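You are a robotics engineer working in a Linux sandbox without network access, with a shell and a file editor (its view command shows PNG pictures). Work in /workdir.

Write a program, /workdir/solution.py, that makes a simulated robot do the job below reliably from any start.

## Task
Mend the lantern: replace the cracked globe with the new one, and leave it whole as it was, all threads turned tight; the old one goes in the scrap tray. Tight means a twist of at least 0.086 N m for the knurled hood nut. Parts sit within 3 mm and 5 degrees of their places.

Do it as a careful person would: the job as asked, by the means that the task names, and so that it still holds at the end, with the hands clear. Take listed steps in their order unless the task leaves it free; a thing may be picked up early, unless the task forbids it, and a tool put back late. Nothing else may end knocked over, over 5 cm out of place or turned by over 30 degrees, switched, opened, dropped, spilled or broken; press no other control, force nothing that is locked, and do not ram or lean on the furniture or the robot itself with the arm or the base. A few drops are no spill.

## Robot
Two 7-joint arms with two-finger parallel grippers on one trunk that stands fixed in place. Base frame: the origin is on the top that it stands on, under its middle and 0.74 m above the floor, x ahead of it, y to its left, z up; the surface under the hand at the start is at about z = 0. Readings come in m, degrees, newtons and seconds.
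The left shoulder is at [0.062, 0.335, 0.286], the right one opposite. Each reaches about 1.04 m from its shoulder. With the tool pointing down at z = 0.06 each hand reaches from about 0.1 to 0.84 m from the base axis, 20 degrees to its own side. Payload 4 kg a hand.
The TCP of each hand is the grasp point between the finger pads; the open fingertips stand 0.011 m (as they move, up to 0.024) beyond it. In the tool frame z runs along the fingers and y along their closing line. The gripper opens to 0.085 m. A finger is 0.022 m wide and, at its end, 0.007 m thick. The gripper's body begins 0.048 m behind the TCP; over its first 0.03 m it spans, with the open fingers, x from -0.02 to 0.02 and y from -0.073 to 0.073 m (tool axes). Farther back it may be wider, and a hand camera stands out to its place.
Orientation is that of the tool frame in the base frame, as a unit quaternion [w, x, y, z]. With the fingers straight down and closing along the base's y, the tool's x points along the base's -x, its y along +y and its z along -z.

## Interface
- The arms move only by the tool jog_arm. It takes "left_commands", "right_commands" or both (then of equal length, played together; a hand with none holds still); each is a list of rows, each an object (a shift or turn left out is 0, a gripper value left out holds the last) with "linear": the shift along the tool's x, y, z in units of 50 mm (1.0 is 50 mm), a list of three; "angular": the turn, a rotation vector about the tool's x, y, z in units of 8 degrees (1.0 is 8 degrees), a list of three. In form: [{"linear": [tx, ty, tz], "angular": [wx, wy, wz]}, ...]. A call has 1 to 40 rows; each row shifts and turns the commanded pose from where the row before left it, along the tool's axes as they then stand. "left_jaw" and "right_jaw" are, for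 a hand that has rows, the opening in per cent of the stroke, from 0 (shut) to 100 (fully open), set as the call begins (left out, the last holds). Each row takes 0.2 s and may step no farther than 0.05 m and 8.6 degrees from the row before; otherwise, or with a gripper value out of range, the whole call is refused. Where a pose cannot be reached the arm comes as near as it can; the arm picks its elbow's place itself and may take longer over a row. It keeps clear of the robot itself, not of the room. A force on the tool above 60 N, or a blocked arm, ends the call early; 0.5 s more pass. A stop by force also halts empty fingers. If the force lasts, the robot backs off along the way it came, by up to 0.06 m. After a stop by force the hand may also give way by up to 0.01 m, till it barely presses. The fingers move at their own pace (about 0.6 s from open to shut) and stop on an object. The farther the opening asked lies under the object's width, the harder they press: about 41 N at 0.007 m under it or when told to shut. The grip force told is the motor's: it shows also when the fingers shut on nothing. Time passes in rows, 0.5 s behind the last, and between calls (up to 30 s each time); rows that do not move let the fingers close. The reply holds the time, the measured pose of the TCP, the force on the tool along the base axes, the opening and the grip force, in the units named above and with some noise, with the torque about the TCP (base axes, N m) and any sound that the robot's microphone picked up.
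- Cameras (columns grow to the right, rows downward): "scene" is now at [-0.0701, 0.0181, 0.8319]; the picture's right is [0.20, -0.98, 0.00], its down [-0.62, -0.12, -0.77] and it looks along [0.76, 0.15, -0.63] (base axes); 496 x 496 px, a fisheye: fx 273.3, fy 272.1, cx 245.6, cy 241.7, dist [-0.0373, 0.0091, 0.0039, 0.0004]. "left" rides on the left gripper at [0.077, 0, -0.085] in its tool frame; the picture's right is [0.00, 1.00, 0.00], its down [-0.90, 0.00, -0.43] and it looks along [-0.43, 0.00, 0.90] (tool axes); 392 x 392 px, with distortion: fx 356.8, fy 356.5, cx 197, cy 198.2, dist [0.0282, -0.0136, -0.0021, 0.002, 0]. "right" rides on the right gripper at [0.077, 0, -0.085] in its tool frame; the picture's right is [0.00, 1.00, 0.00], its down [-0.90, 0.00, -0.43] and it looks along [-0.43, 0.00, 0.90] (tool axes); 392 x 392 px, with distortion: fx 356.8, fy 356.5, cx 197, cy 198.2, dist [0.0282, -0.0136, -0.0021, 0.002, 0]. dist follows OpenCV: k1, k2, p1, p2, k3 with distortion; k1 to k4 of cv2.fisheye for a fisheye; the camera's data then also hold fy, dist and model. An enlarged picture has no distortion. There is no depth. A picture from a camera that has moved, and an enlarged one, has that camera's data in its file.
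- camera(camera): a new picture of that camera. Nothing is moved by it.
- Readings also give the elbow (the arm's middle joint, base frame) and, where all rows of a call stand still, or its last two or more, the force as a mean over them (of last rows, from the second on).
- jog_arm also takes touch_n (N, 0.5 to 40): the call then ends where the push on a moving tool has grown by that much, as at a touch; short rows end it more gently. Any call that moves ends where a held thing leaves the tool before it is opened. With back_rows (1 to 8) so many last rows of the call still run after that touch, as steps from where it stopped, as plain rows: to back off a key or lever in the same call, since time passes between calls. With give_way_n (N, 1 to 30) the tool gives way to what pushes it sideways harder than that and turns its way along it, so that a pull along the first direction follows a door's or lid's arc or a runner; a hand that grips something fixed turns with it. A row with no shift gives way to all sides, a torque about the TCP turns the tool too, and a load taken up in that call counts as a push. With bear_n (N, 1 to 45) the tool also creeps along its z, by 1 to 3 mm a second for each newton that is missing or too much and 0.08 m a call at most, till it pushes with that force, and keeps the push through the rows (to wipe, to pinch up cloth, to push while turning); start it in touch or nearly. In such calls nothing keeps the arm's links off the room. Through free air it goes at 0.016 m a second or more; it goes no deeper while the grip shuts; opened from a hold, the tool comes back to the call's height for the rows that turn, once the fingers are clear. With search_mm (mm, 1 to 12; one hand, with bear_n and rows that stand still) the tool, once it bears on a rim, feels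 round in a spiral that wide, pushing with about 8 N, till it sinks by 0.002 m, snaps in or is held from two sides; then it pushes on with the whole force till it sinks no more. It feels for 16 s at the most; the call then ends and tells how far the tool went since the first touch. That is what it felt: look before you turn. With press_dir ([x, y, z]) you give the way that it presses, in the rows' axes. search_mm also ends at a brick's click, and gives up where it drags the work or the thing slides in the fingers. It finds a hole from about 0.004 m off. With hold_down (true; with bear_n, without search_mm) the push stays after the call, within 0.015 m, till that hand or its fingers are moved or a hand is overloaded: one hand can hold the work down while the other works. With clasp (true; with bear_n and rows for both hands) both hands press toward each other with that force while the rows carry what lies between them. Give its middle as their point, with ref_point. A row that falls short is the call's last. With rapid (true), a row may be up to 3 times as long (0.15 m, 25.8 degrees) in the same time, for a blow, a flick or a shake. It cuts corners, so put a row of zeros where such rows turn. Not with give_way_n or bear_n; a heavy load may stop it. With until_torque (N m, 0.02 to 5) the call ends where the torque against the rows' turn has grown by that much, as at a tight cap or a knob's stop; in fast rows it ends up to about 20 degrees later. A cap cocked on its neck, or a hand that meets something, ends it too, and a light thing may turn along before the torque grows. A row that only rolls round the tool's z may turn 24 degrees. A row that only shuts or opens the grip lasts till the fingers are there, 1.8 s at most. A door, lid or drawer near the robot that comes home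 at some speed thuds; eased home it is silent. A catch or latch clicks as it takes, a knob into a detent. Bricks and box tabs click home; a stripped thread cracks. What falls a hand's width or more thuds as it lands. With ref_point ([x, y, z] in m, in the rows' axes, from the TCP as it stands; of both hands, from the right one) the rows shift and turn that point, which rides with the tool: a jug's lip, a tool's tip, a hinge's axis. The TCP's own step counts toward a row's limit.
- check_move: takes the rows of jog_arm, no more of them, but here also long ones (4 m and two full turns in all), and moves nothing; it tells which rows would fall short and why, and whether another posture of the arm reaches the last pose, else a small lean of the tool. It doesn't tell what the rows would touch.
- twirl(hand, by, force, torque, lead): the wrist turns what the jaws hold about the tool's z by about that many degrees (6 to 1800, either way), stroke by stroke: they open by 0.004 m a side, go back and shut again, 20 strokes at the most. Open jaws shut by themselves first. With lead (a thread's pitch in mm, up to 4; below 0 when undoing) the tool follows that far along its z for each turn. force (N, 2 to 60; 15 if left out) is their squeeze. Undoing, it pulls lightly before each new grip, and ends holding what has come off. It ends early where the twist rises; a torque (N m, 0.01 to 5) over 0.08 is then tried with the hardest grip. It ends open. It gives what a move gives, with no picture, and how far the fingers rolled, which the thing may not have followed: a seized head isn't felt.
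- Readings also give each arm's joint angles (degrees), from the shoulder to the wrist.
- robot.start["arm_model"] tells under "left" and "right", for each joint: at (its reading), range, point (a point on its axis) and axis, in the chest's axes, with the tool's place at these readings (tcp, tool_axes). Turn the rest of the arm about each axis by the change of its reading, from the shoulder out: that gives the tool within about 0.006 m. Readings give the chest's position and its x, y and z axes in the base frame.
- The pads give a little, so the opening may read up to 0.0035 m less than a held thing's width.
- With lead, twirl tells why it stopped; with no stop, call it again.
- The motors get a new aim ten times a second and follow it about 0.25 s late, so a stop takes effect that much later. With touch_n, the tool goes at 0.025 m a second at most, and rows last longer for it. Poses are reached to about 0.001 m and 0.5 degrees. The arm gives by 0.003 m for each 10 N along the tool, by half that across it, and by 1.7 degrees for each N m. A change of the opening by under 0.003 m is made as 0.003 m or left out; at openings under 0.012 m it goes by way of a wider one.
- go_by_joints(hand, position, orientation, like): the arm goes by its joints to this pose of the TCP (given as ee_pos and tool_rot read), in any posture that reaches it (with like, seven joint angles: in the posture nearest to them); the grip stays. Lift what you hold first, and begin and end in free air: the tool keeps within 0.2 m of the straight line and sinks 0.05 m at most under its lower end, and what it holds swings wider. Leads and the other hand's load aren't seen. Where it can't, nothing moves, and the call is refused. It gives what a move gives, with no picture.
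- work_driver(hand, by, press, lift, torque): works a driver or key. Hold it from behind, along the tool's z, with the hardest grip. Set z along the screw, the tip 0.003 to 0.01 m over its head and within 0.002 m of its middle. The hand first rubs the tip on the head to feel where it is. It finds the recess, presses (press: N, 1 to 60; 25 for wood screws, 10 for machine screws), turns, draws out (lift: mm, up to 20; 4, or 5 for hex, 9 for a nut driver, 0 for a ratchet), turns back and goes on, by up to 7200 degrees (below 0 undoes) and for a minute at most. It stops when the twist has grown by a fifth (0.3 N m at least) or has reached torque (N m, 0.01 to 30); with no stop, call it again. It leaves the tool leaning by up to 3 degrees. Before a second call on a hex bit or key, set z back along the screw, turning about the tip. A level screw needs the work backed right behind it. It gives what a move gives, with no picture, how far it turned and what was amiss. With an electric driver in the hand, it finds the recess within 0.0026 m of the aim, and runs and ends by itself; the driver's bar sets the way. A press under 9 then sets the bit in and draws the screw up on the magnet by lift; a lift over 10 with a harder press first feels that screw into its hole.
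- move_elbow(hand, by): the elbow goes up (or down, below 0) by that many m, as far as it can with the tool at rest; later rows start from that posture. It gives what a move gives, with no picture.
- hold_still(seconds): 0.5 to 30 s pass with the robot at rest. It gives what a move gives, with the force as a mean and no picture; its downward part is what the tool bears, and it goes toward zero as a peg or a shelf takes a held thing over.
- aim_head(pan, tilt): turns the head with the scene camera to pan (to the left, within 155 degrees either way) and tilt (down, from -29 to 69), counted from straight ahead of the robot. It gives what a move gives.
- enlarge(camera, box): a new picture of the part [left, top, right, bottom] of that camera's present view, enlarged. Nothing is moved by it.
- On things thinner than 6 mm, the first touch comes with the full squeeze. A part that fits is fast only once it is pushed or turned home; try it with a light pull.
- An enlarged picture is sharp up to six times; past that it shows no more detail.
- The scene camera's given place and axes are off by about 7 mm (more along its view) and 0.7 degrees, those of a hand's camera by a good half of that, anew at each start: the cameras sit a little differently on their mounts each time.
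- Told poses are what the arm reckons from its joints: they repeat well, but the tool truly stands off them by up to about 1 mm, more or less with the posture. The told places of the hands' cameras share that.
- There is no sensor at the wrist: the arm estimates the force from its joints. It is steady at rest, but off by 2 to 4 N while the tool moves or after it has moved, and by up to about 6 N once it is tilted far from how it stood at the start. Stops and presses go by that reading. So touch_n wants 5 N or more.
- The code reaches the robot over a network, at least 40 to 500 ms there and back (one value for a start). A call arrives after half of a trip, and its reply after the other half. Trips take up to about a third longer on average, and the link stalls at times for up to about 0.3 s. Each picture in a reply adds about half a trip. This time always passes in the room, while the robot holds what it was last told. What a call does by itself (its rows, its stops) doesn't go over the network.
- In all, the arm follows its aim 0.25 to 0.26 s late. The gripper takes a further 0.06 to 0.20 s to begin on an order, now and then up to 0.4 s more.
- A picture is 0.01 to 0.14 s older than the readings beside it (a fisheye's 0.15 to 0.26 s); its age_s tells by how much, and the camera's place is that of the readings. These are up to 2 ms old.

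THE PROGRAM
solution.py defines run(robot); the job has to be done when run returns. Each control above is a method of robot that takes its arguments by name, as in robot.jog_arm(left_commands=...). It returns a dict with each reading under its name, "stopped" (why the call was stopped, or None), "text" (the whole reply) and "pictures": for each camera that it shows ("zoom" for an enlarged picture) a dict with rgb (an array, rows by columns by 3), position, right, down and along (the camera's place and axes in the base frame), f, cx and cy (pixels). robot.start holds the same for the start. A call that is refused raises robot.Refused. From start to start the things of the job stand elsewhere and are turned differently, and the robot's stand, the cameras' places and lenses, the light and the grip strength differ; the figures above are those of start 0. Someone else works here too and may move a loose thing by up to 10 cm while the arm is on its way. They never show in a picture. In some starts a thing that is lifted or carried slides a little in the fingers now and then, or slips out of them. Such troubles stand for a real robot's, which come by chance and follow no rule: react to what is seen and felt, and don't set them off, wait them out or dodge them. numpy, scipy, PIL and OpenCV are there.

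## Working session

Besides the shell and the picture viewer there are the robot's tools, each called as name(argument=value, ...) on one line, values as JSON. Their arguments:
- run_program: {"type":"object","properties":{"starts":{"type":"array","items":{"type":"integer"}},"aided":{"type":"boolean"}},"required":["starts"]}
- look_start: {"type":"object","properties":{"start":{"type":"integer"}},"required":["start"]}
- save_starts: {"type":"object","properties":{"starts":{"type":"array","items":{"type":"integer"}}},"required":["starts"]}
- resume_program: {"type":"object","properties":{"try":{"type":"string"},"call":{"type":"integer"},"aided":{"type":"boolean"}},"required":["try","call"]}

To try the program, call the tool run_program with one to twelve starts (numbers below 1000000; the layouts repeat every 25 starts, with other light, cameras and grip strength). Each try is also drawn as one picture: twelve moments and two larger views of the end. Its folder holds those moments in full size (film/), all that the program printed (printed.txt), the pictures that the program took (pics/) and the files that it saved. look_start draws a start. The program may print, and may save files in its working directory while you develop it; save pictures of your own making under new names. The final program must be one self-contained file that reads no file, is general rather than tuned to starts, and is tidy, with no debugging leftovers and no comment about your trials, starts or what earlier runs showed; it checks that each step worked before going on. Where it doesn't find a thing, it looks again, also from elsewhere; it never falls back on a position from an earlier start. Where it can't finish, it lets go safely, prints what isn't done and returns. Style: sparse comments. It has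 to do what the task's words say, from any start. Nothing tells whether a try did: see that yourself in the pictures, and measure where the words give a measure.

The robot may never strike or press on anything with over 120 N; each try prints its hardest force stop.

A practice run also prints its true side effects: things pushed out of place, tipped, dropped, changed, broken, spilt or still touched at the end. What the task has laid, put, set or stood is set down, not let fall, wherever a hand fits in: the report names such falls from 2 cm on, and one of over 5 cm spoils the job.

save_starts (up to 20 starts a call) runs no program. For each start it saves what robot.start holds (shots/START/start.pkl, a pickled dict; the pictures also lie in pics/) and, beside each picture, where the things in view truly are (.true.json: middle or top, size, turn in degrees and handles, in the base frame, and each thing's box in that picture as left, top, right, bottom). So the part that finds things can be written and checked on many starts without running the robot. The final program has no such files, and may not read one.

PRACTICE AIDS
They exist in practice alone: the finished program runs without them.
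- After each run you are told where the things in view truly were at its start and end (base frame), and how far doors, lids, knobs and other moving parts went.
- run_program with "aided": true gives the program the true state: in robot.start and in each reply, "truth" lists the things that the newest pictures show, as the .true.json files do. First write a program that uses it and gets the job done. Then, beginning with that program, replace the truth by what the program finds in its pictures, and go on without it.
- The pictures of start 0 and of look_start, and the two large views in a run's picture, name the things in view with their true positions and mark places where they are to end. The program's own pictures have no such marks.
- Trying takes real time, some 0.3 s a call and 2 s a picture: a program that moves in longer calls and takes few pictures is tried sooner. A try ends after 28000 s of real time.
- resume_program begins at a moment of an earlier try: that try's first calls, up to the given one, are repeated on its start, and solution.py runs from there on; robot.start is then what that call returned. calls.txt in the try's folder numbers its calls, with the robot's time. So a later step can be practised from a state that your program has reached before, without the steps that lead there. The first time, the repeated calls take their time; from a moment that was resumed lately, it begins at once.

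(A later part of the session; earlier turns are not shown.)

```bash
cd /workdir && ls && wc -l src/* && cat src/60_job.py
```

```text
dev
pics
runs
shots
solution.py
src
start0
   38 src/10_geometry.py
   70 src/20_pictures.py
  140 src/30_survey.py
  110 src/35_rings.py
   28 src/37_parts.py
  163 src/40_room.py
  137 src/50_arms.py
  565 src/60_job.py
 1251 total
# ---------------------------------------------------------------- the job

HOVER = 0.07
SURE = 0.5
TWIST = 0.25
UPRIGHT = (0, 6)
LEANS = UPRIGHT + (20, 35, 50, 65, -15, -30)


def outline(rings, place, spread):
    return np.concatenate([place + (r.radius + spread + 0.007) * unit(np.arange(0, 360, 30)) + r.height * UP for r in rings])


class Job(Arms):
    def __init__(self, robot):
        super().__init__(robot)
        self.burner = Part("lantern", BASE, 0.057, 0.085, 0, 0, 0, 0)
        self.nut = Part("nut", NUT, 0.0135, 0.0135, 0.168, 0.028, 0.025, 0.015)
        self.hood = Part("hood", HOOD, 0.0435, 0.027, 0.142, 0.04, 0.033, 0.02, UPRIGHT)
        self.guard = Part("guard", GUARD, 0.031, 0.068, 0.076, 0.068, 0.0605, 0.052, LEANS)
        self.old = Part("cracked globe", SOOTY, 0.0255, 0.065, 0.076, 0.06, 0.0505, 0.045, LEANS)
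        self.new = Part("new globe", GLASS, 0.0255, 0.065, 0.076, 0.06, 0.0505, 0.045, LEANS)
        self.parts = [self.nut, self.hood, self.guard, self.old, self.new]
        self.room = self.overview = self.fitter = None
        self.grip_lean = self.grip_turn = 0
        self.head_error = np.zeros(3)
        self.tight = False

    # ---- finding things

    def look_down(self):
        self.overview = View(self.do("camera", camera="scene")["pictures"]["scene"])
        self.overview.eye = self.overview.eye + self.head_error
        return self.overview

    def zoom_down(self, points):
        view = View(self.do("enlarge", camera="scene", box=box_round(self.overview, points))["pictures"]["zoom"])
        view.eye = view.eye + self.head_error
        return view

    def survey(self):
        for hand in SIDE:
            self.posture(hand, PARKED)
        for pan, tilt in ((0, 62), (0, 52), (25, 62), (-25, 62)):
            self.do("aim_head", pan=pan, tilt=tilt)
            view = self.look_down()
            _, table = find_table(view)
            scores, (leaflet, lantern, tray) = zip(*(find(view, table) for find in (find_leaflet, find_lantern, find_tray)))
            if min(scores) > 0.42:
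                break
        else:
            raise Trouble("the lantern, its leaflet and the tray were not all seen")
        self.burner.site, self.burner.place = "table", lantern.middle
        self.new.site, self.new.place = "lost", lantern.middle
        self.room = Room(table, leaflet, tray, self.burner, self.parts)
        self.search_from_head(self.new)
        self.room.note_clutter(view)

    def locate_tray(self):
        for _ in range(2):
            score, tray = find_tray(self.look_down(), self.room.table)
            if score > 0.55:
                break
            self.withdraw()
        if score < 0.42:
            raise Trouble("the tray is not to be seen")
        self.room.tray = tray

    def candidates(self, part, view, places, count):
        """The likeliest of those places on the table where the part could stand."""
        skip = (part, "tray", "lantern") if part is self.burner else (part, "tray")
        places = places[view.inside(view.pixels(places + part.rings[0].height * UP), 4)]
        places = places[self.room.table.within(places, TABLE_SIZE) > 0.015]
        places = places[self.room.distance(places + 0.005 * UP, skip) > part.radius - 0.025]
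        if not len(places):
            return []
        scores, best = ring_scores(view, part.rings, places, 0.0016), []
        for _ in range(count):
            best.append((scores.max(), places[scores.argmax()]))
            scores[np.linalg.norm(places - best[-1][1], axis=1) < 0.02] = -1
        return best

    def search_from_head(self, part):
        likely = []
        for u, v in itertools.product((-0.42, 0, 0.42), (-0.2, 0.2)):
            view = self.zoom_down(self.room.table.world(grid(0.24, 0.24) + [u, v, 0.03]))
            likely += self.candidates(part, view, self.room.table.world(grid(0.225, 0.003) + [u, v, 0]), 2)
        for _, place in sorted(likely, key=lambda pair: -pair[0])[:4]:
            if self.confirm(part, self.zoom_down(outline(part.rings, place, 0.015)), place):
                return True
        return False

    def confirm(self, part, view, place):
        found, _, share = find_rings(view, part.rings, place + grid(0.009, 0.0015))
        if share > SURE:
            in_tray = self.room.tray.within(found, TRAY_SIZE) > 0.01
            part.site, part.place = "tray" if in_tray else "table", at(found, TRAY_FLOOR * in_tray)
        return share > SURE

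    def search_from_hand(self, part, spot):
        lenses = []
        for hand in [self.hand] if self.load else SIDE:
            for lean in [self.grip_lean] if self.load else (0, 25, 50):
                poses = drawn_back(make_poses(at(spot, 0.03), bearing(hand, spot) + np.arange(-90, 91, 45), lean), 0.24)
                strain = self.room.strain(hand, poses, self.load) + lean / 100 + (hand != self.hand)
                lenses.append((strain.min(), hand, poses[strain.argmin()]))
        strain, hand, pose = min(lenses, key=lambda lens: lens[0])
        if strain >= BLOCKED:
            return False
        self.use(hand)
        self.travel(pose)
        likely = self.candidates(part, self.look(), at(spot, 0) + grid(0.22, 0.0025), 2)
        return any(self.confirm(part, self.look(outline(part.rings, place, 0.012)), place) for _, place in likely)

    def search_on_lantern(self, part):
        self.use(self.fitter)
        self.travel(self.lookout())
        return self.inspect(part)

    def inspect(self, part):
        """Tells whether the part is on the lantern, and notes if it does not sit right there."""
        self.locate(self.burner, 0.015)
        seat = at(self.burner.place, part.seat)
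        view = self.look(outline(part.rings, seat + 0.005 * UP, 0.01))
        found, _, share = find_rings(view, part.rings, seat + grid(0.003, 0.0015), free="xyz")
        high = NUT_STARTS - part.seat if part is self.nut else 0
        if share > SURE and np.linalg.norm((found - seat)[:2]) < 0.0028 and -0.003 < (found - seat)[2] < high + 0.003:
            part.site, part.astray = "lantern", False
            return True
        places = np.concatenate([seat + grid(0.012, 0.0015) + z * UP for z in np.arange(0, 0.031, 0.003)])
        found, _, share = find_rings(view, part.rings, places, free="pose")
        part.site, part.place, part.astray = ("lantern", found, True) if share > 0.4 else ("lost", seat, False)
        return part.astray

    def search(self, part):
        """Looks where it was last, then from the head, then over the whole table from the hands."""
        last = at(part.place, 0)
        over_lantern = part is not self.burner and np.linalg.norm(last - self.burner.place) < 0.05
        if over_lantern and self.search_on_lantern(part) or self.search_from_hand(part, last):
            return
        if not self.load:
            self.use(None)
            if self.search_from_head(part):
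                return
        spots = table_places(self.room.table, 0.2, 0.12)
        for spot in sorted(spots, key=lambda spot: np.linalg.norm(spot - last)):
            if self.search_from_hand(part, spot):
                return
        raise Trouble(f"the {part.name} is nowhere to be seen")

    def recover(self, part):
        if part.site == "lost":
            self.search(part)

    def see(self, rings, place, spread, free="xy"):
        """Where the hand's camera sees a thing near that place, or None."""
        view = self.look(outline(rings, place, spread))
        found, _, share = find_rings(view, rings, place + grid(spread, 0.0015), free=free)
        return found if share > SURE else None

    def locate(self, part, spread):
        place = self.room.place_of(part)
        found = self.see(part.rings, place, spread)
        if found is None:
            part.site, part.place = "lost", place
            raise Trouble(f"the {part.name} is not where it was")
        part.place = found
        if np.linalg.norm(found - place) > 0.03:
            raise Trouble(f"the {part.name} stands elsewhere")

    def see_held(self):
        """Where the held part's underside is, and by how much it leans toward the camera."""
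        part, pose = self.load, self.pose()
        place, axes = pose[:3] - part.grasp(self.grip_lean) * UP, tool_axes(pose)
        shifts = np.array(list(itertools.product(np.arange(-9, 10, 1.5), (-3, -1.5, 0, 1.5, 3), np.arange(-8, 15, 2)))) / 1000
        view = self.look(outline(part.rings, place, 0.006))
        found, _, share = find_rings(view, part.rings, place + shifts @ axes.T, free="xyz")
        leaning, axis, share_leaning = fit_rings(view, part.rings, found, "pose")
        slope = np.degrees(np.arcsin(axis @ unit(pose[3])))
        if abs(slope) > 3 and share_leaning > max(SURE, share + 0.05):
            return leaning, slope
        return (found if share > 0.35 else place), 0.0

    def calibrate_camera(self):
        """Learns how the camera sits on the hand from three sides of the lantern."""
        rings = BASE + raised(BRIM, self.hood.seat) + raised(NUT[:2], self.nut.seat)
        self.recover(self.burner)
        rough = self.burner.place
        self.choose_fitter()
        self.use(self.fitter)
        self.travel(self.lookout())
        self.locate(self.burner, 0.04)
        views, pose = [], self.lookout()
        low, high = self.stroke(self.hand, pose[:3])
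        for turn in ((low + high) / 2, high, low):
            self.travel(make_poses(pose, turn, 0))
            views.append(self.look(outline(rings, self.burner.place, 0.004)))
        place, error, spread = calibrate(views, rings, self.burner.place)
        if spread > 0.0007:
            raise Trouble("the views of the lantern do not agree")
        self.correct_head(place - rough)
        self.burner.place, self.mounts[self.hand] = place, error

    def correct_head(self, error):
        self.head_error = error
        for frame in (self.room.table, self.room.leaflet, self.room.tray):
            frame.middle = frame.middle + error
        self.new.place = self.new.place + error
        self.room.clutter = [(x + error[0], y + error[1], *size) for x, y, *size in self.room.clutter]

    # ---- planning

    def lookout(self):
        """A pose over the lantern, or as near to that as is easily reached."""
        radius, way, *_ = to_polar(self.hand, np.r_[self.burner.place, 0, 0])
        point = from_polar(self.hand, np.array([min(radius, 0.66), way, 0.24, 0, 0]))[:3]
        return make_poses(point, np.mean(self.stroke(self.hand, point)), 0)

    def stroke(self, hand, point=None):
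        """The widest range of turns that the hand is free to take over the lantern."""
        point = at(self.burner.place, 0.2) if point is None else point
        turns = bearing(hand, point) + np.arange(-MAX_ROLL, MAX_ROLL + 1, 5)
        strain = self.room.strain(hand, make_poses(point, turns, 0), skip=(self.burner, "lantern"))
        free = strain < min(strain.min() + 0.5, BLOCKED)
        runs = [[turn for turn, _ in run] for ok, run in itertools.groupby(zip(turns, free), lambda pair: pair[1]) if ok]
        widest = max(runs, key=len, default=turns[:1])
        return widest[0], widest[-1]

    def above(self, part, site, poses):
        """From where a grip is begun, and where the part is carried off from."""
        if site == "lantern":
            high = shifted(poses, 0)
            high[..., 2] = max(0.22, ROD_TOP + 0.012 + part.grasp(0))
            return high, high
        return drawn_back(poses, HOVER), shifted(poses, (0.05 if poses[..., 4].flat[0] else HOVER) * UP)

    def grips(self, part, site, places, hand, lean, liked=None):
        """For each place, the cost of the best way to hold the part there, and that pose."""
        way = bearing(hand, places)[:, None]
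        if lean:
            turns = way + (np.array([0]) if lean > 0 else np.arange(-60, 61, 20))
        else:
            turns = way + wrap((way if liked is None else liked) + np.arange(0, 360, 20) - way)
        poses = make_poses(places[:, None] + part.grasp(lean) * UP, turns, lean)
        skip = {"lantern": (self.burner, "lantern"), "tray": ("tray",)}.get(site, ()) + (part,)
        cost = sum(self.room.strain(hand, p, skip=skip) for p in (poses, *self.above(part, site, poses))) / 3
        cost = cost + abs(lean) / 80 + 0.1 * (np.abs(turns - way) / 90) ** 3
        if liked is not None:
            cost = cost + 0.25 * ramp(np.abs(wrap(turns - liked)), 0, 20)
        if site == "lantern" and (lean not in UPRIGHT or hand != self.fitter):
            cost = cost + BLOCKED
        return cost.min(1), poses[np.arange(len(places)), cost.argmin(1)]

    def goals(self, part, site):
        """The places that would do at a site, and what speaks against each."""
        if site == "lantern":
            return at(self.burner.place, part.seat)[None], np.zeros(1)
        if site == "tray":
            offsets = grid(0.028, 0.007) * [1, 0.5, 0]
            return self.room.tray.world(offsets + TRAY_FLOOR * UP), 12 * np.linalg.norm(offsets, axis=1)
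        places = table_places(self.room.table, 0.03, 0.1)
        clear = self.room.distance(places + 0.01 * UP, (part,)) - part.radius
        cost = ramp(clear, 0.1, 0.04) ** 2 + 1.5 * np.linalg.norm(places - self.burner.place, axis=1)
        keep = (clear > 0.04) & (places[:, 0] > 0.05)
        return places[keep], cost[keep]

    def route(self, part, goal):
        """The hand, the lean and the next stop; a stop on the table is made where one grip does not do."""
        ways = list(itertools.product(SIDE, part.leans))
        if self.load is part:
            taking = {way: BLOCKED * (way != (self.hand, self.grip_lean)) for way in ways}
        else:
            place = self.room.place_of(part)[None]
            taking = {way: self.grips(part, part.site, place, *way)[0][0] + 0.4 * (way[0] != self.hand) for way in ways}
        firsts = [way for way in ways if taking[way] < BLOCKED / 3]
        places, against = self.goals(part, goal)
        giving = {way: self.grips(part, goal, places, *way)[0] + against
                  for way in ways if goal == "tray" or way[0] == self.fitter and way[1] in UPRIGHT}
        routes = [(taking[way] + giving[way].min(), *way, goal, places[giving[way].argmin()])
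                  for way in firsts if way in giving]
        if min((route[0] for route in routes), default=BLOCKED) > 1.6:
            spots, against = self.goals(part, "table")
            seconds = [way for way in giving if giving[way].min() < BLOCKED / 3]
            resting = {way: self.grips(part, "table", spots, *way)[0] for way in {*firsts, *seconds}}
            for first, second in itertools.product(firsts, seconds):
                cost = resting[first] + resting[second] + against
                total = taking[first] + cost.min() + giving[second].min() + 0.8 + 0.4 * (first[0] != second[0])
                routes.append((total, *first, "table", spots[cost.argmin()]))
        cost, *route = min(routes, key=lambda route: route[0], default=[BLOCKED])
        if cost >= BLOCKED / 3:
            raise Trouble(f"no hand can bring the {part.name} to the {goal}")
        return route

    def choose_fitter(self):
        """The hand that works on the lantern."""
        costs = {}
        for self.fitter in SIDE:
            low, high = self.stroke(self.fitter)
            on_lantern = sum(min(self.grips(part, "lantern", self.goals(part, "lantern")[0], self.fitter, lean)[0][0]
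                                 for lean in part.leans[:2]) for part in (self.nut, self.guard, self.old))
            errands = [self.grips(self.old, "tray", self.goals(self.old, "tray")[0], self.fitter, 0)[0].min(),
                       self.grips(self.new, "table", self.new.place[None], self.fitter, 0)[0][0]]
            costs[self.fitter] = on_lantern + np.minimum(errands, 1).sum() + (250 - high + low) / 100
            costs[self.fitter] += 10 * max(to_polar(self.fitter, np.r_[self.burner.place, 0, 0])[0] - 0.66, 0)
        self.fitter = min(costs, key=costs.get)

    # ---- moving things

    def travel(self, goal, **options):
        stopped = self.follow(self.room.path(self.hand, self.pose(), goal, self.load), **options)
        if stopped:
            raise Trouble(stopped)

    def withdraw(self):
        """Takes the hand up and back, out of the head's view."""
        if self.hand:
            way = -SIDE[self.hand] * READY[0]
            self.travel(make_poses(at(SHOULDER[self.hand] + 0.385 * unit(way), 0.42), way, self.pose()[4] * bool(self.load)))

    def use(self, hand):
        if hand == self.hand:
            return
        if self.hand:
            self.withdraw()
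            self.posture(self.hand, PARKED)
        self.hand = hand
        if hand:
            self.posture(hand, READY)

    def come_to(self, part, pose):
        """Brings the open fingers round the part and makes sure that it is still there."""
        site, lean = part.site, pose[4]
        self.travel(self.above(part, site, pose)[0], opening=part.opening)
        if site == "lantern":
            self.locate(self.burner, 0.015)
            place = self.room.place_of(part)
            found = self.see(part.rings, place, 0.006, "xyz" if part is self.nut else "xy")
            place = place if found is None else found
        else:
            self.locate(part, 0.035)
            place = part.place
        pose = np.r_[place + part.grasp(lean) * UP, pose[3:]]
        self.settle(self.above(part, site, pose)[0], 0.001)
        if self.feel(pose, 0.005) > 0.003:
            raise Trouble(f"the fingers met something over the {part.name}")
        found = self.see(part.rings, place, 0.005)
        if found is None and site != "lantern":
            raise Trouble(f"the {part.name} is not between the fingers")
        pose = shifted(pose, 0 if found is None else found - place)
        self.settle(pose, 0.0006)
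        return pose

    def pick(self, part, hand, lean):
        self.use(hand)
        site = part.site
        pose = self.grips(part, site, self.room.place_of(part)[None], hand, lean, self.pose()[3] if part.turned == 0 else None)[1][0]
        if part is self.nut and site == "lantern":
            self.unscrew()
        else:
            self.come_to(part, pose)
            self.grip(part.shut)
            if not self.holds(part):
                self.grip(part.opening)
                part.site, part.place = "lost", self.room.place_of(part)
                raise Trouble(f"the fingers missed the {part.name}")
        pose = self.pose()
        self.load, self.grip_lean, self.grip_turn, part.site, part.astray = part, lean, pose[3], "hand", False
        self.move(self.above(part, site, np.r_[pose[:4], lean])[1], 0.012)
        self.check_load()

    def line_up(self, place):
        """The pose that would bring the held part upright to that place."""
        for _ in range(3):
            self.check_load()
            found, slope = self.see_held()
            pose = self.pose()
            if not slope:
                break
            self.move(pose + [0, 0, 0, 0, slope])
        return shifted(pose, place - found)

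    def put(self, part, site, place):
        liked = self.grip_turn - part.turned
        pose = self.grips(part, site, place[None], self.hand, self.grip_lean, liked)[1][0]
        if part is self.nut and site == "lantern":
            pose[3] = self.stroke(self.hand)[1]
        self.travel(self.above(part, site, pose)[1])
        if site == "lantern":
            place = self.seat(part)
        else:
            pose = self.line_up(place)
            self.move(np.r_[pose[:2], self.pose()[2], pose[3:]])
            if self.feel(pose, 0.004, 0.009) > 0.009:
                self.room.clutter += [(*place[:2], 0.03, 0.03)] * (site == "table")
                raise Trouble(f"something is in the way of the {part.name}")
        self.check_load()
        pose = self.pose()
        part.site, part.place, part.turned = site, place, wrap(part.turned + pose[3] - self.grip_turn)
        self.load = None
        if part is self.nut and site == "lantern":
            return
        self.grip(min(part.opening, part.width + 0.02))
        self.move(self.above(part, site, pose)[0], 0.015)
        if site != "lantern":
            self.locate(part, 0.008)
        elif not self.inspect(part) or part.astray:
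            raise Trouble(f"the {part.name} does not sit right")

    def seat(self, part):
        """Lowers the held part over the rod to its seat."""
        high = self.pose()[2]
        for nudge in [0 * UP, 0 * UP, *circle(0.0012, 0, 4), *circle(0.0024, 0, 6)]:
            self.locate(self.burner, 0.015)
            place = at(self.burner.place, NUT_STARTS if part is self.nut else part.seat)
            pose = self.line_up(place + nudge)
            self.settle(np.r_[pose[:2], min(high, pose[2] - place[2] + ROD_TOP + 0.006), pose[3:]])
            if self.feel(pose, 0.003, 0.004) < (0.0017 if part is self.nut else 0.0025):
                return place
            self.move(np.r_[self.pose()[:2], high, pose[3:]], 0.012)
        raise Trouble(f"the {part.name} does not go onto its seat")

    def back_off(self):
        """Clears the hand from whatever it was at, and takes stock of its load."""
        if not self.hand:
            return
        pose = self.pose()
        if self.load and not self.holds(self.load):
            self.load.site, self.load.place = "lost", at(pose, 0)
            self.load = None
        if not self.load:
            self.grip(min(0.085, max(self.reading("finger_gap") + 0.01, 0.06)))
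        over_lantern = np.linalg.norm((pose[:3] - self.burner.place)[:2]) < 0.07 and abs(pose[4]) < 12
        rise = 0.255 - pose[2] if over_lantern else min(0.14 - pose[2], HOVER)
        if rise > 0.005:
            self.follow(self.steps(pose, shifted(pose, rise * UP) if self.load else drawn_back(pose, rise), 0.012))

    def bring(self, part, goal):
        for _ in range(4):
            self.recover(self.burner)
            self.recover(part)
            if part.site == goal and not part.astray:
                return
            if goal == "tray":
                self.locate_tray()
            hand, lean, site, place = self.route(part, goal)
            if self.load is not part:
                self.pick(part, hand, lean)
            self.put(part, site, place)
        raise Trouble(f"the {part.name} does not get to the {goal}")

    # ---- the nut

    def regrip_nut(self, turn):
        """Turns the open fingers back and centres them on the nut; tells whether it is nearly down."""
        self.roll_to(turn)
        place = self.pose()[:3] - self.nut.grasp(0) * UP
        found = self.see(NUT, place, 0.005, "xyz")
        if found is None:
            self.nut.site, self.nut.place = "lost", place
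            raise Trouble("the nut is not between the fingers")
        self.settle(make_poses(at(found, np.clip(found[2], self.nut.seat, NUT_STARTS) + self.nut.grasp(0)), turn, 0))
        return found[2] < self.nut.seat + 0.002

    def wrench(self, step, count, **options):
        """Turns the nut while bearing down on it, so that the lantern does not turn along."""
        return self.jog([{}] * 3 + [{"angular": [0.0, 0.0, step / 8]}] * count, bear_n=10, **options)

    def come_to_nut(self, turn):
        pose = self.come_to(self.nut, make_poses(self.room.place_of(self.nut) + self.nut.grasp(0) * UP, turn, 0))
        return pose[2] < self.nut.seat + self.nut.grasp(0) + 0.002

    def unscrew(self):
        low, high = self.stroke(self.hand)
        if self.come_to_nut(low):
            self.grip(self.nut.shut)
            self.wrench(-4, 11)
            self.grip(self.nut.width + 0.014)
            self.regrip_nut(low)
        for _ in range(int(4000 / (high - low)) + 1):
            self.do("twirl", hand=self.hand, by=low - high + 10, force=20, lead=-PITCH)
            if self.holds(self.nut):
                return
            self.regrip_nut(low)
        raise Trouble("the nut does not come off")

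    def tighten(self):
        """Turns on a little; the nut is tight if the twist stops it and twice more lets it go no farther."""
        self.grip(self.nut.shut)
        turns = [self.pose()[3]]
        while len(turns) < 8 and self.wrench(2, 16, until_torque=TWIST) and self.holds(self.nut):
            turns.append(self.pose()[3])
            if len(turns) > 3 and wrap(turns[-3] - turns[-1]) < 9:
                return True
        self.grip(self.nut.width + 0.014)
        return False

    def fasten(self):
        self.bring(self.nut, "lantern")
        low, high = self.stroke(self.hand)
        if not self.holds(self.nut):
            self.come_to_nut(high)
        for _ in range(int(4000 / (high - low)) + 4):
            self.do("twirl", hand=self.hand, by=high - low - 10, force=20, lead=PITCH, torque=0.06)
            if self.regrip_nut(high):
                self.tight = self.tighten()
                if self.tight:
                    return self.back_off()
                self.regrip_nut(high)
        self.nut.place, self.nut.astray = self.room.place_of(self.nut), True
        raise Trouble("the nut does not go tight")

    # ---- the whole

    def insist(self, step, *arguments):
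        for left in range(8, -1, -1):
            try:
                return step(*arguments)
            except Trouble as trouble:
                self.back_off()
                if not left:
                    raise
                print("trying again:", trouble)

    def check_scrap(self):
        self.use(None)
        self.locate_tray()
        if self.old.site == "tray" and not self.confirm(self.old, self.zoom_down(outline(SOOTY, self.old.place, 0.015)), self.old.place):
            self.old.site = "lost"
        self.bring(self.old, "tray")
        self.use(None)

    def mend(self):
        self.survey()
        self.insist(self.calibrate_camera)
        for part in (self.nut, self.hood, self.guard):
            self.insist(self.bring, part, "table")
        self.insist(self.bring, self.old, "tray")
        for part in (self.new, self.guard, self.hood):
            self.insist(self.bring, part, "lantern")
        self.insist(self.fasten)
        self.insist(self.check_scrap)

    def give_up(self):
        """Sets down what is held, takes the hand away and tells what is not done."""
        try:
            if self.load:
                self.bring(self.load, "table")
            self.use(None)
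        except Trouble as trouble:
            print("could not clear the hand away:", trouble)
        for part in self.parts:
            goal = "tray" if part is self.old else "lantern"
            if part.site != goal or part.astray:
                print(f"not done: the {part.name} is not in its place at the {goal}")
        if not self.tight:
            print("not done: the nut has not been turned tight")


def run(robot):
    job = Job(robot)
    try:
        job.mend()
    except Trouble as trouble:
        print("giving up:", trouble)
        job.give_up()
```

```bash
cd /workdir && cat src/10_geometry.py src/20_pictures.py src/35_rings.py src/37_parts.py
```

```text
"""Mends the lantern: takes it apart, scraps the cracked globe and builds it up again round the new one."""
import itertools

import cv2
import numpy as np
from scipy.optimize import least_squares
from scipy.spatial.transform import Rotation

UP = np.array([0.0, 0.0, 1.0])
SIDE = {"left": 1, "right": -1}


class Trouble(Exception):
    """A step that cannot be finished."""


def unit(degrees):
    a = np.radians(degrees)
    return np.stack([np.cos(a), np.sin(a), np.zeros_like(a)], -1)


def at(xy, z):
    return np.array([xy[0], xy[1], z], float)


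def wrap(degrees):
    return (degrees + 180) % 360 - 180


def grid(half, step):
    s = np.arange(-half, half + step / 2, step)
    return np.array([(x, y, 0.0) for x in s for y in s])


def circle(radius, z, n=8):
    return radius * unit(np.arange(n) * 360 / n) + z * UP


# ---------------------------------------------------------------- pictures

class View:
    """A picture with its camera."""

    def __init__(self, pic, error=np.zeros(6)):
        self.pic = pic
        self.remount(error)
        self.focal = np.array([pic["f"], pic.get("fy", pic["f"])])
        self.centre = np.array([pic["cx"], pic["cy"]])
        self.log = np.log(cv2.GaussianBlur(np.asarray(pic["rgb"], np.float32), (0, 0), 0.7) + 12)
        self.size = self.log.shape[1::-1]

    def remount(self, error):
        """Corrects the told camera by a shift (mm) and a turn (degrees) in its own axes."""
        axes = np.array([self.pic[name] for name in ("right", "down", "along")], float)
        self.eye = self.pic["position"] + 0.001 * error[:3] @ axes
        self.axes = Rotation.from_rotvec(error[3:], degrees=True).as_matrix() @ axes
        return self

    def pixels(self, points):
        c = (points - self.eye) @ self.axes.T
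        k = self.pic.get("dist")
        if self.pic.get("model") == "fisheye":
            r = np.hypot(c[..., 0], c[..., 1]) + 1e-9
            t = np.arctan2(r, c[..., 2])
            uv = c[..., :2] * (t * np.polyval([*k[3::-1], 1], t * t) / r)[..., None]
        else:
            uv = c[..., :2] / np.maximum(c[..., 2:], 1e-4)
            if k is not None:
                u, v = uv[..., 0], uv[..., 1]
                r2 = np.minimum(u * u + v * v, 1.0)
                gain = 1 + r2 * (k[0] + r2 * (k[1] + r2 * k[4])) + 2 * (k[2] * v + k[3] * u).clip(-0.1, 0.1)
                uv = np.stack([u * gain + k[3] * r2, v * gain + k[2] * r2], -1)
        return uv * self.focal + self.centre

    def inside(self, uv, border=1):
        return np.all((uv >= border) & (uv <= np.array(self.size) - 1 - border), -1)

    def read(self, image, uv):
        uv = np.clip(uv, -9, 9999).astype(np.float32)
        flat = uv.reshape(-1, 2)
        rows = np.resize(flat, (len(flat) // 4096 + 1, 4096, 2))
        values = cv2.remap(image, rows, None, cv2.INTER_LINEAR, borderMode=cv2.BORDER_REPLICATE)
        return values.reshape(-1, *image.shape[2:])[:len(flat)].reshape(uv.shape[:-1] + image.shape[2:])

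    def sample(self, image, points):
        return self.read(image, self.pixels(points))


def blueness(log):
    return log[..., 2] - (log[..., 0] + log[..., 1]) / 2


def redness(log):
    return log[..., 0] - log[..., 1]


def brassiness(log):
    return log[..., 1] - log[..., 2]


def darkness(log):
    return -log.mean(-1)


def ramp(x, low, high):
    return np.clip((x - low) / (high - low), 0, 1).astype(np.float32)


# ---------------------------------------------------------------- round things, by their edges

NEAR, FAR, ALL = (-75, 75), (95, 265), (0, 352)


class Ring:
    """A level circular edge; across it, going inward, the channel grows by at least step (any colour if None)."""

    def __init__(self, radius, height, channel, step, arc=ALL, count=40):
        self.radius, self.height, self.channel, self.step = radius, height, channel, step
        self.angles = np.linspace(*arc, count)

    def spokes(self, view, places):
        toward = view.eye - places
        return unit(np.degrees(np.arctan2(toward[..., 1:2], toward[..., 0:1])) + self.angles)

    def strength(self, inner, outer):
        change = inner - outer
        return (np.linalg.norm(change, axis=-1) if self.channel is None else self.channel(change)) / self.step


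def ring_scores(view, rings, places, width):
    """How well the rings show if their thing stands at each of the places."""
    scores = []
    for chunk in np.array_split(places, len(places) // 4000 + 1):
        found = []
        for ring in rings:
            spokes = ring.spokes(view, chunk)
            middles = (chunk + ring.height * UP)[:, None]
            inner, outer = (view.pixels(middles + (ring.radius + d) * spokes) for d in (-width, width))
            strength = ring.strength(view.read(view.log, inner), view.read(view.log, outer))
            found.append(np.tanh(strength / 2) * view.inside(outer))
        scores.append(np.hstack(found).mean(1))
    return np.concatenate(scores)


def trace(view, rings, place, tilt, reach):
    """The edges nearest the rings: their points on the thing, the pixels found, the normals and weights."""
    rows = []
    for ring in rings:
        spokes = ring.spokes(view, place)
        own = ring.radius * spokes + ring.height * UP
        uv, along, out = (view.pixels(place + tilt.apply(own + d)) for d in (0, 1e-4 * np.cross(UP, spokes), 1e-4 * spokes))
        normal = (along - uv)[:, ::-1] * [1, -1]
        normal *= (np.sign((normal * (out - uv)).sum(1)) / np.linalg.norm(normal, axis=1))[:, None]
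        scale = np.linalg.norm(along - uv, axis=1).mean() / 1e-4
        span = max(2.0, reach * scale)
        offsets = np.arange(-span, span + 0.01, 0.25)
        line = uv[:, None] + offsets[:, None] * normal[:, None]
        blur = np.clip(0.0005 * scale, 1.0, 2.0) * normal[:, None]
        strength = ring.strength(view.read(view.log, line - blur), view.read(view.log, line + blur))
        peak = (strength * (1 - 0.3 * (offsets / span) ** 2)).argmax(1)
        best = strength[np.arange(len(uv)), peak]
        weight = ramp(best, 0.25, 1) * (peak > 0) * (peak < len(offsets) - 1) * view.inside(uv, 3)
        rows.append((own, line[np.arange(len(uv)), peak], normal / scale, weight))
    return [np.concatenate(column) for column in zip(*rows)]


def edge_gaps(view, edges, place, tilt):
    own, found, normal, _ = edges
    return ((view.pixels(place + tilt.apply(own)) - found) * normal).sum(1)


def fit_rings(view, rings, place, free="xy"):
    """Refines a thing's place; gives it with the thing's axis and the share of its edges that are seen."""
    count = {"xy": 2, "xyz": 3, "pose": 5}[free]
    guess = np.zeros(count)

    def pose(x):
        x = np.r_[x, np.zeros(5 - count)]
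        return place + 0.001 * x[:3], Rotation.from_rotvec([x[3], x[4], 0], degrees=True)

    for reach in (0.002, 0.0012, 0.0008):
        edges = trace(view, rings, *pose(guess), reach)
        guess = least_squares(lambda x: np.r_[edges[3] * edge_gaps(view, edges, *pose(x)) * 1000, 0.02 * x],
                              guess, loss="cauchy", f_scale=0.25, max_nfev=20).x
    found, tilt = pose(guess)
    close = max(0.0005, 0.7 * np.linalg.norm(found - view.eye) / view.focal[0])
    return found, tilt.apply(UP), np.mean(edges[3] * (np.abs(edge_gaps(view, edges, found, tilt)) < close))


def find_rings(view, rings, places, width=0.0012, free="xy", tries=3):
    """The best of the fits that begin at the likeliest places."""
    scores = ring_scores(view, rings, places, width)
    fits = []
    for _ in range(tries):
        place = places[scores.argmax()]
        scores[np.linalg.norm(places - place, axis=1) < 0.006] = -1
        fits.append(fit_rings(view, rings, place, free))
    return max(fits, key=lambda fit: fit[2])


def calibrate(views, rings, place):
    """The thing's place and the camera's error on its mount, from views all round the thing."""
    level = Rotation.identity()
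    places = [find_rings(view, rings, place + grid(0.012, 0.002), 0.002, tries=1)[0] for view in views]
    guess = np.r_[np.mean(places, 0)[:2] * 1000, np.zeros(6)]
    for reach in (0.0025, 0.0012, 0.0008):
        edges = [trace(view, rings, p, level, reach) for view, p in zip(views, places)]

        def misfit(x):
            gaps = [e[3] * edge_gaps(view.remount(x[2:]), e, at(x / 1000, 0), level) for view, e in zip(views, edges)]
            return np.r_[np.concatenate(gaps) * 1000, x[2:] * np.repeat([0.1, 1.0], 3)]

        guess = least_squares(misfit, guess, loss="soft_l1", f_scale=0.2).x
        spread = np.percentile(np.abs(misfit(guess)), 80) / 1000
        places = [at(guess / 1000, 0)] * len(views)
    return places[0], guess[2:], spread


def raised(rings, by):
    return [Ring(r.radius, r.height + by, r.channel, r.step, r.angles[[0, -1]], len(r.angles)) for r in rings]


BASE = [Ring(0.0562, 0.005, darkness, 0.4, (-80, 80))]
BRIM = [Ring(0.042, 0.003, redness, 0.25, (-80, 80), 20), Ring(0.042, 0.0042, redness, 0.25, FAR, 20)]
HOOD = BRIM + [Ring(0.0038, 0.0264, darkness, 0.25, count=14)]
NUT = [Ring(0.0125, 0.0135, brassiness, 0.12, FAR, 20), Ring(0.0032, 0.0136, darkness, 0.2, count=16),
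       Ring(0.012, 0.0, brassiness, 0.12, (-60, 60), 10)]
GUARD = [Ring(0.0305, 0.0676, None, 0.12), Ring(0.0192, 0.0672, None, 0.12, count=30)]
GLASS = [Ring(0.0247, 0.0637, blueness, 0.025), Ring(0.0216, 0.0635, blueness, -0.015)]
SOOTY = [Ring(0.0247, 0.0637, blueness, -0.1), Ring(0.0216, 0.0635, blueness, 0.08)]
ROD_TOP, NUT_STARTS, PITCH = 0.177, 0.1745, 1.0


class Part:
    """A round part: its size, its height in the lantern, and how high and how wide the fingers take it."""

    def __init__(self, name, rings, radius, height, seat, grasp, width, shut, leans=(0,)):
        self.name, self.rings, self.radius, self.height, self.seat = name, rings, radius, height, seat
        self.upright_grasp, self.width, self.shut, self.leans = grasp, width, shut, leans
        self.opening = min(0.085, width + 0.035)
        self.site, self.place, self.turned, self.astray = "lantern", None, 0.0, False

    def grasp(self, lean):
        return self.upright_grasp if abs(lean) < 12 else self.height - 0.018
```

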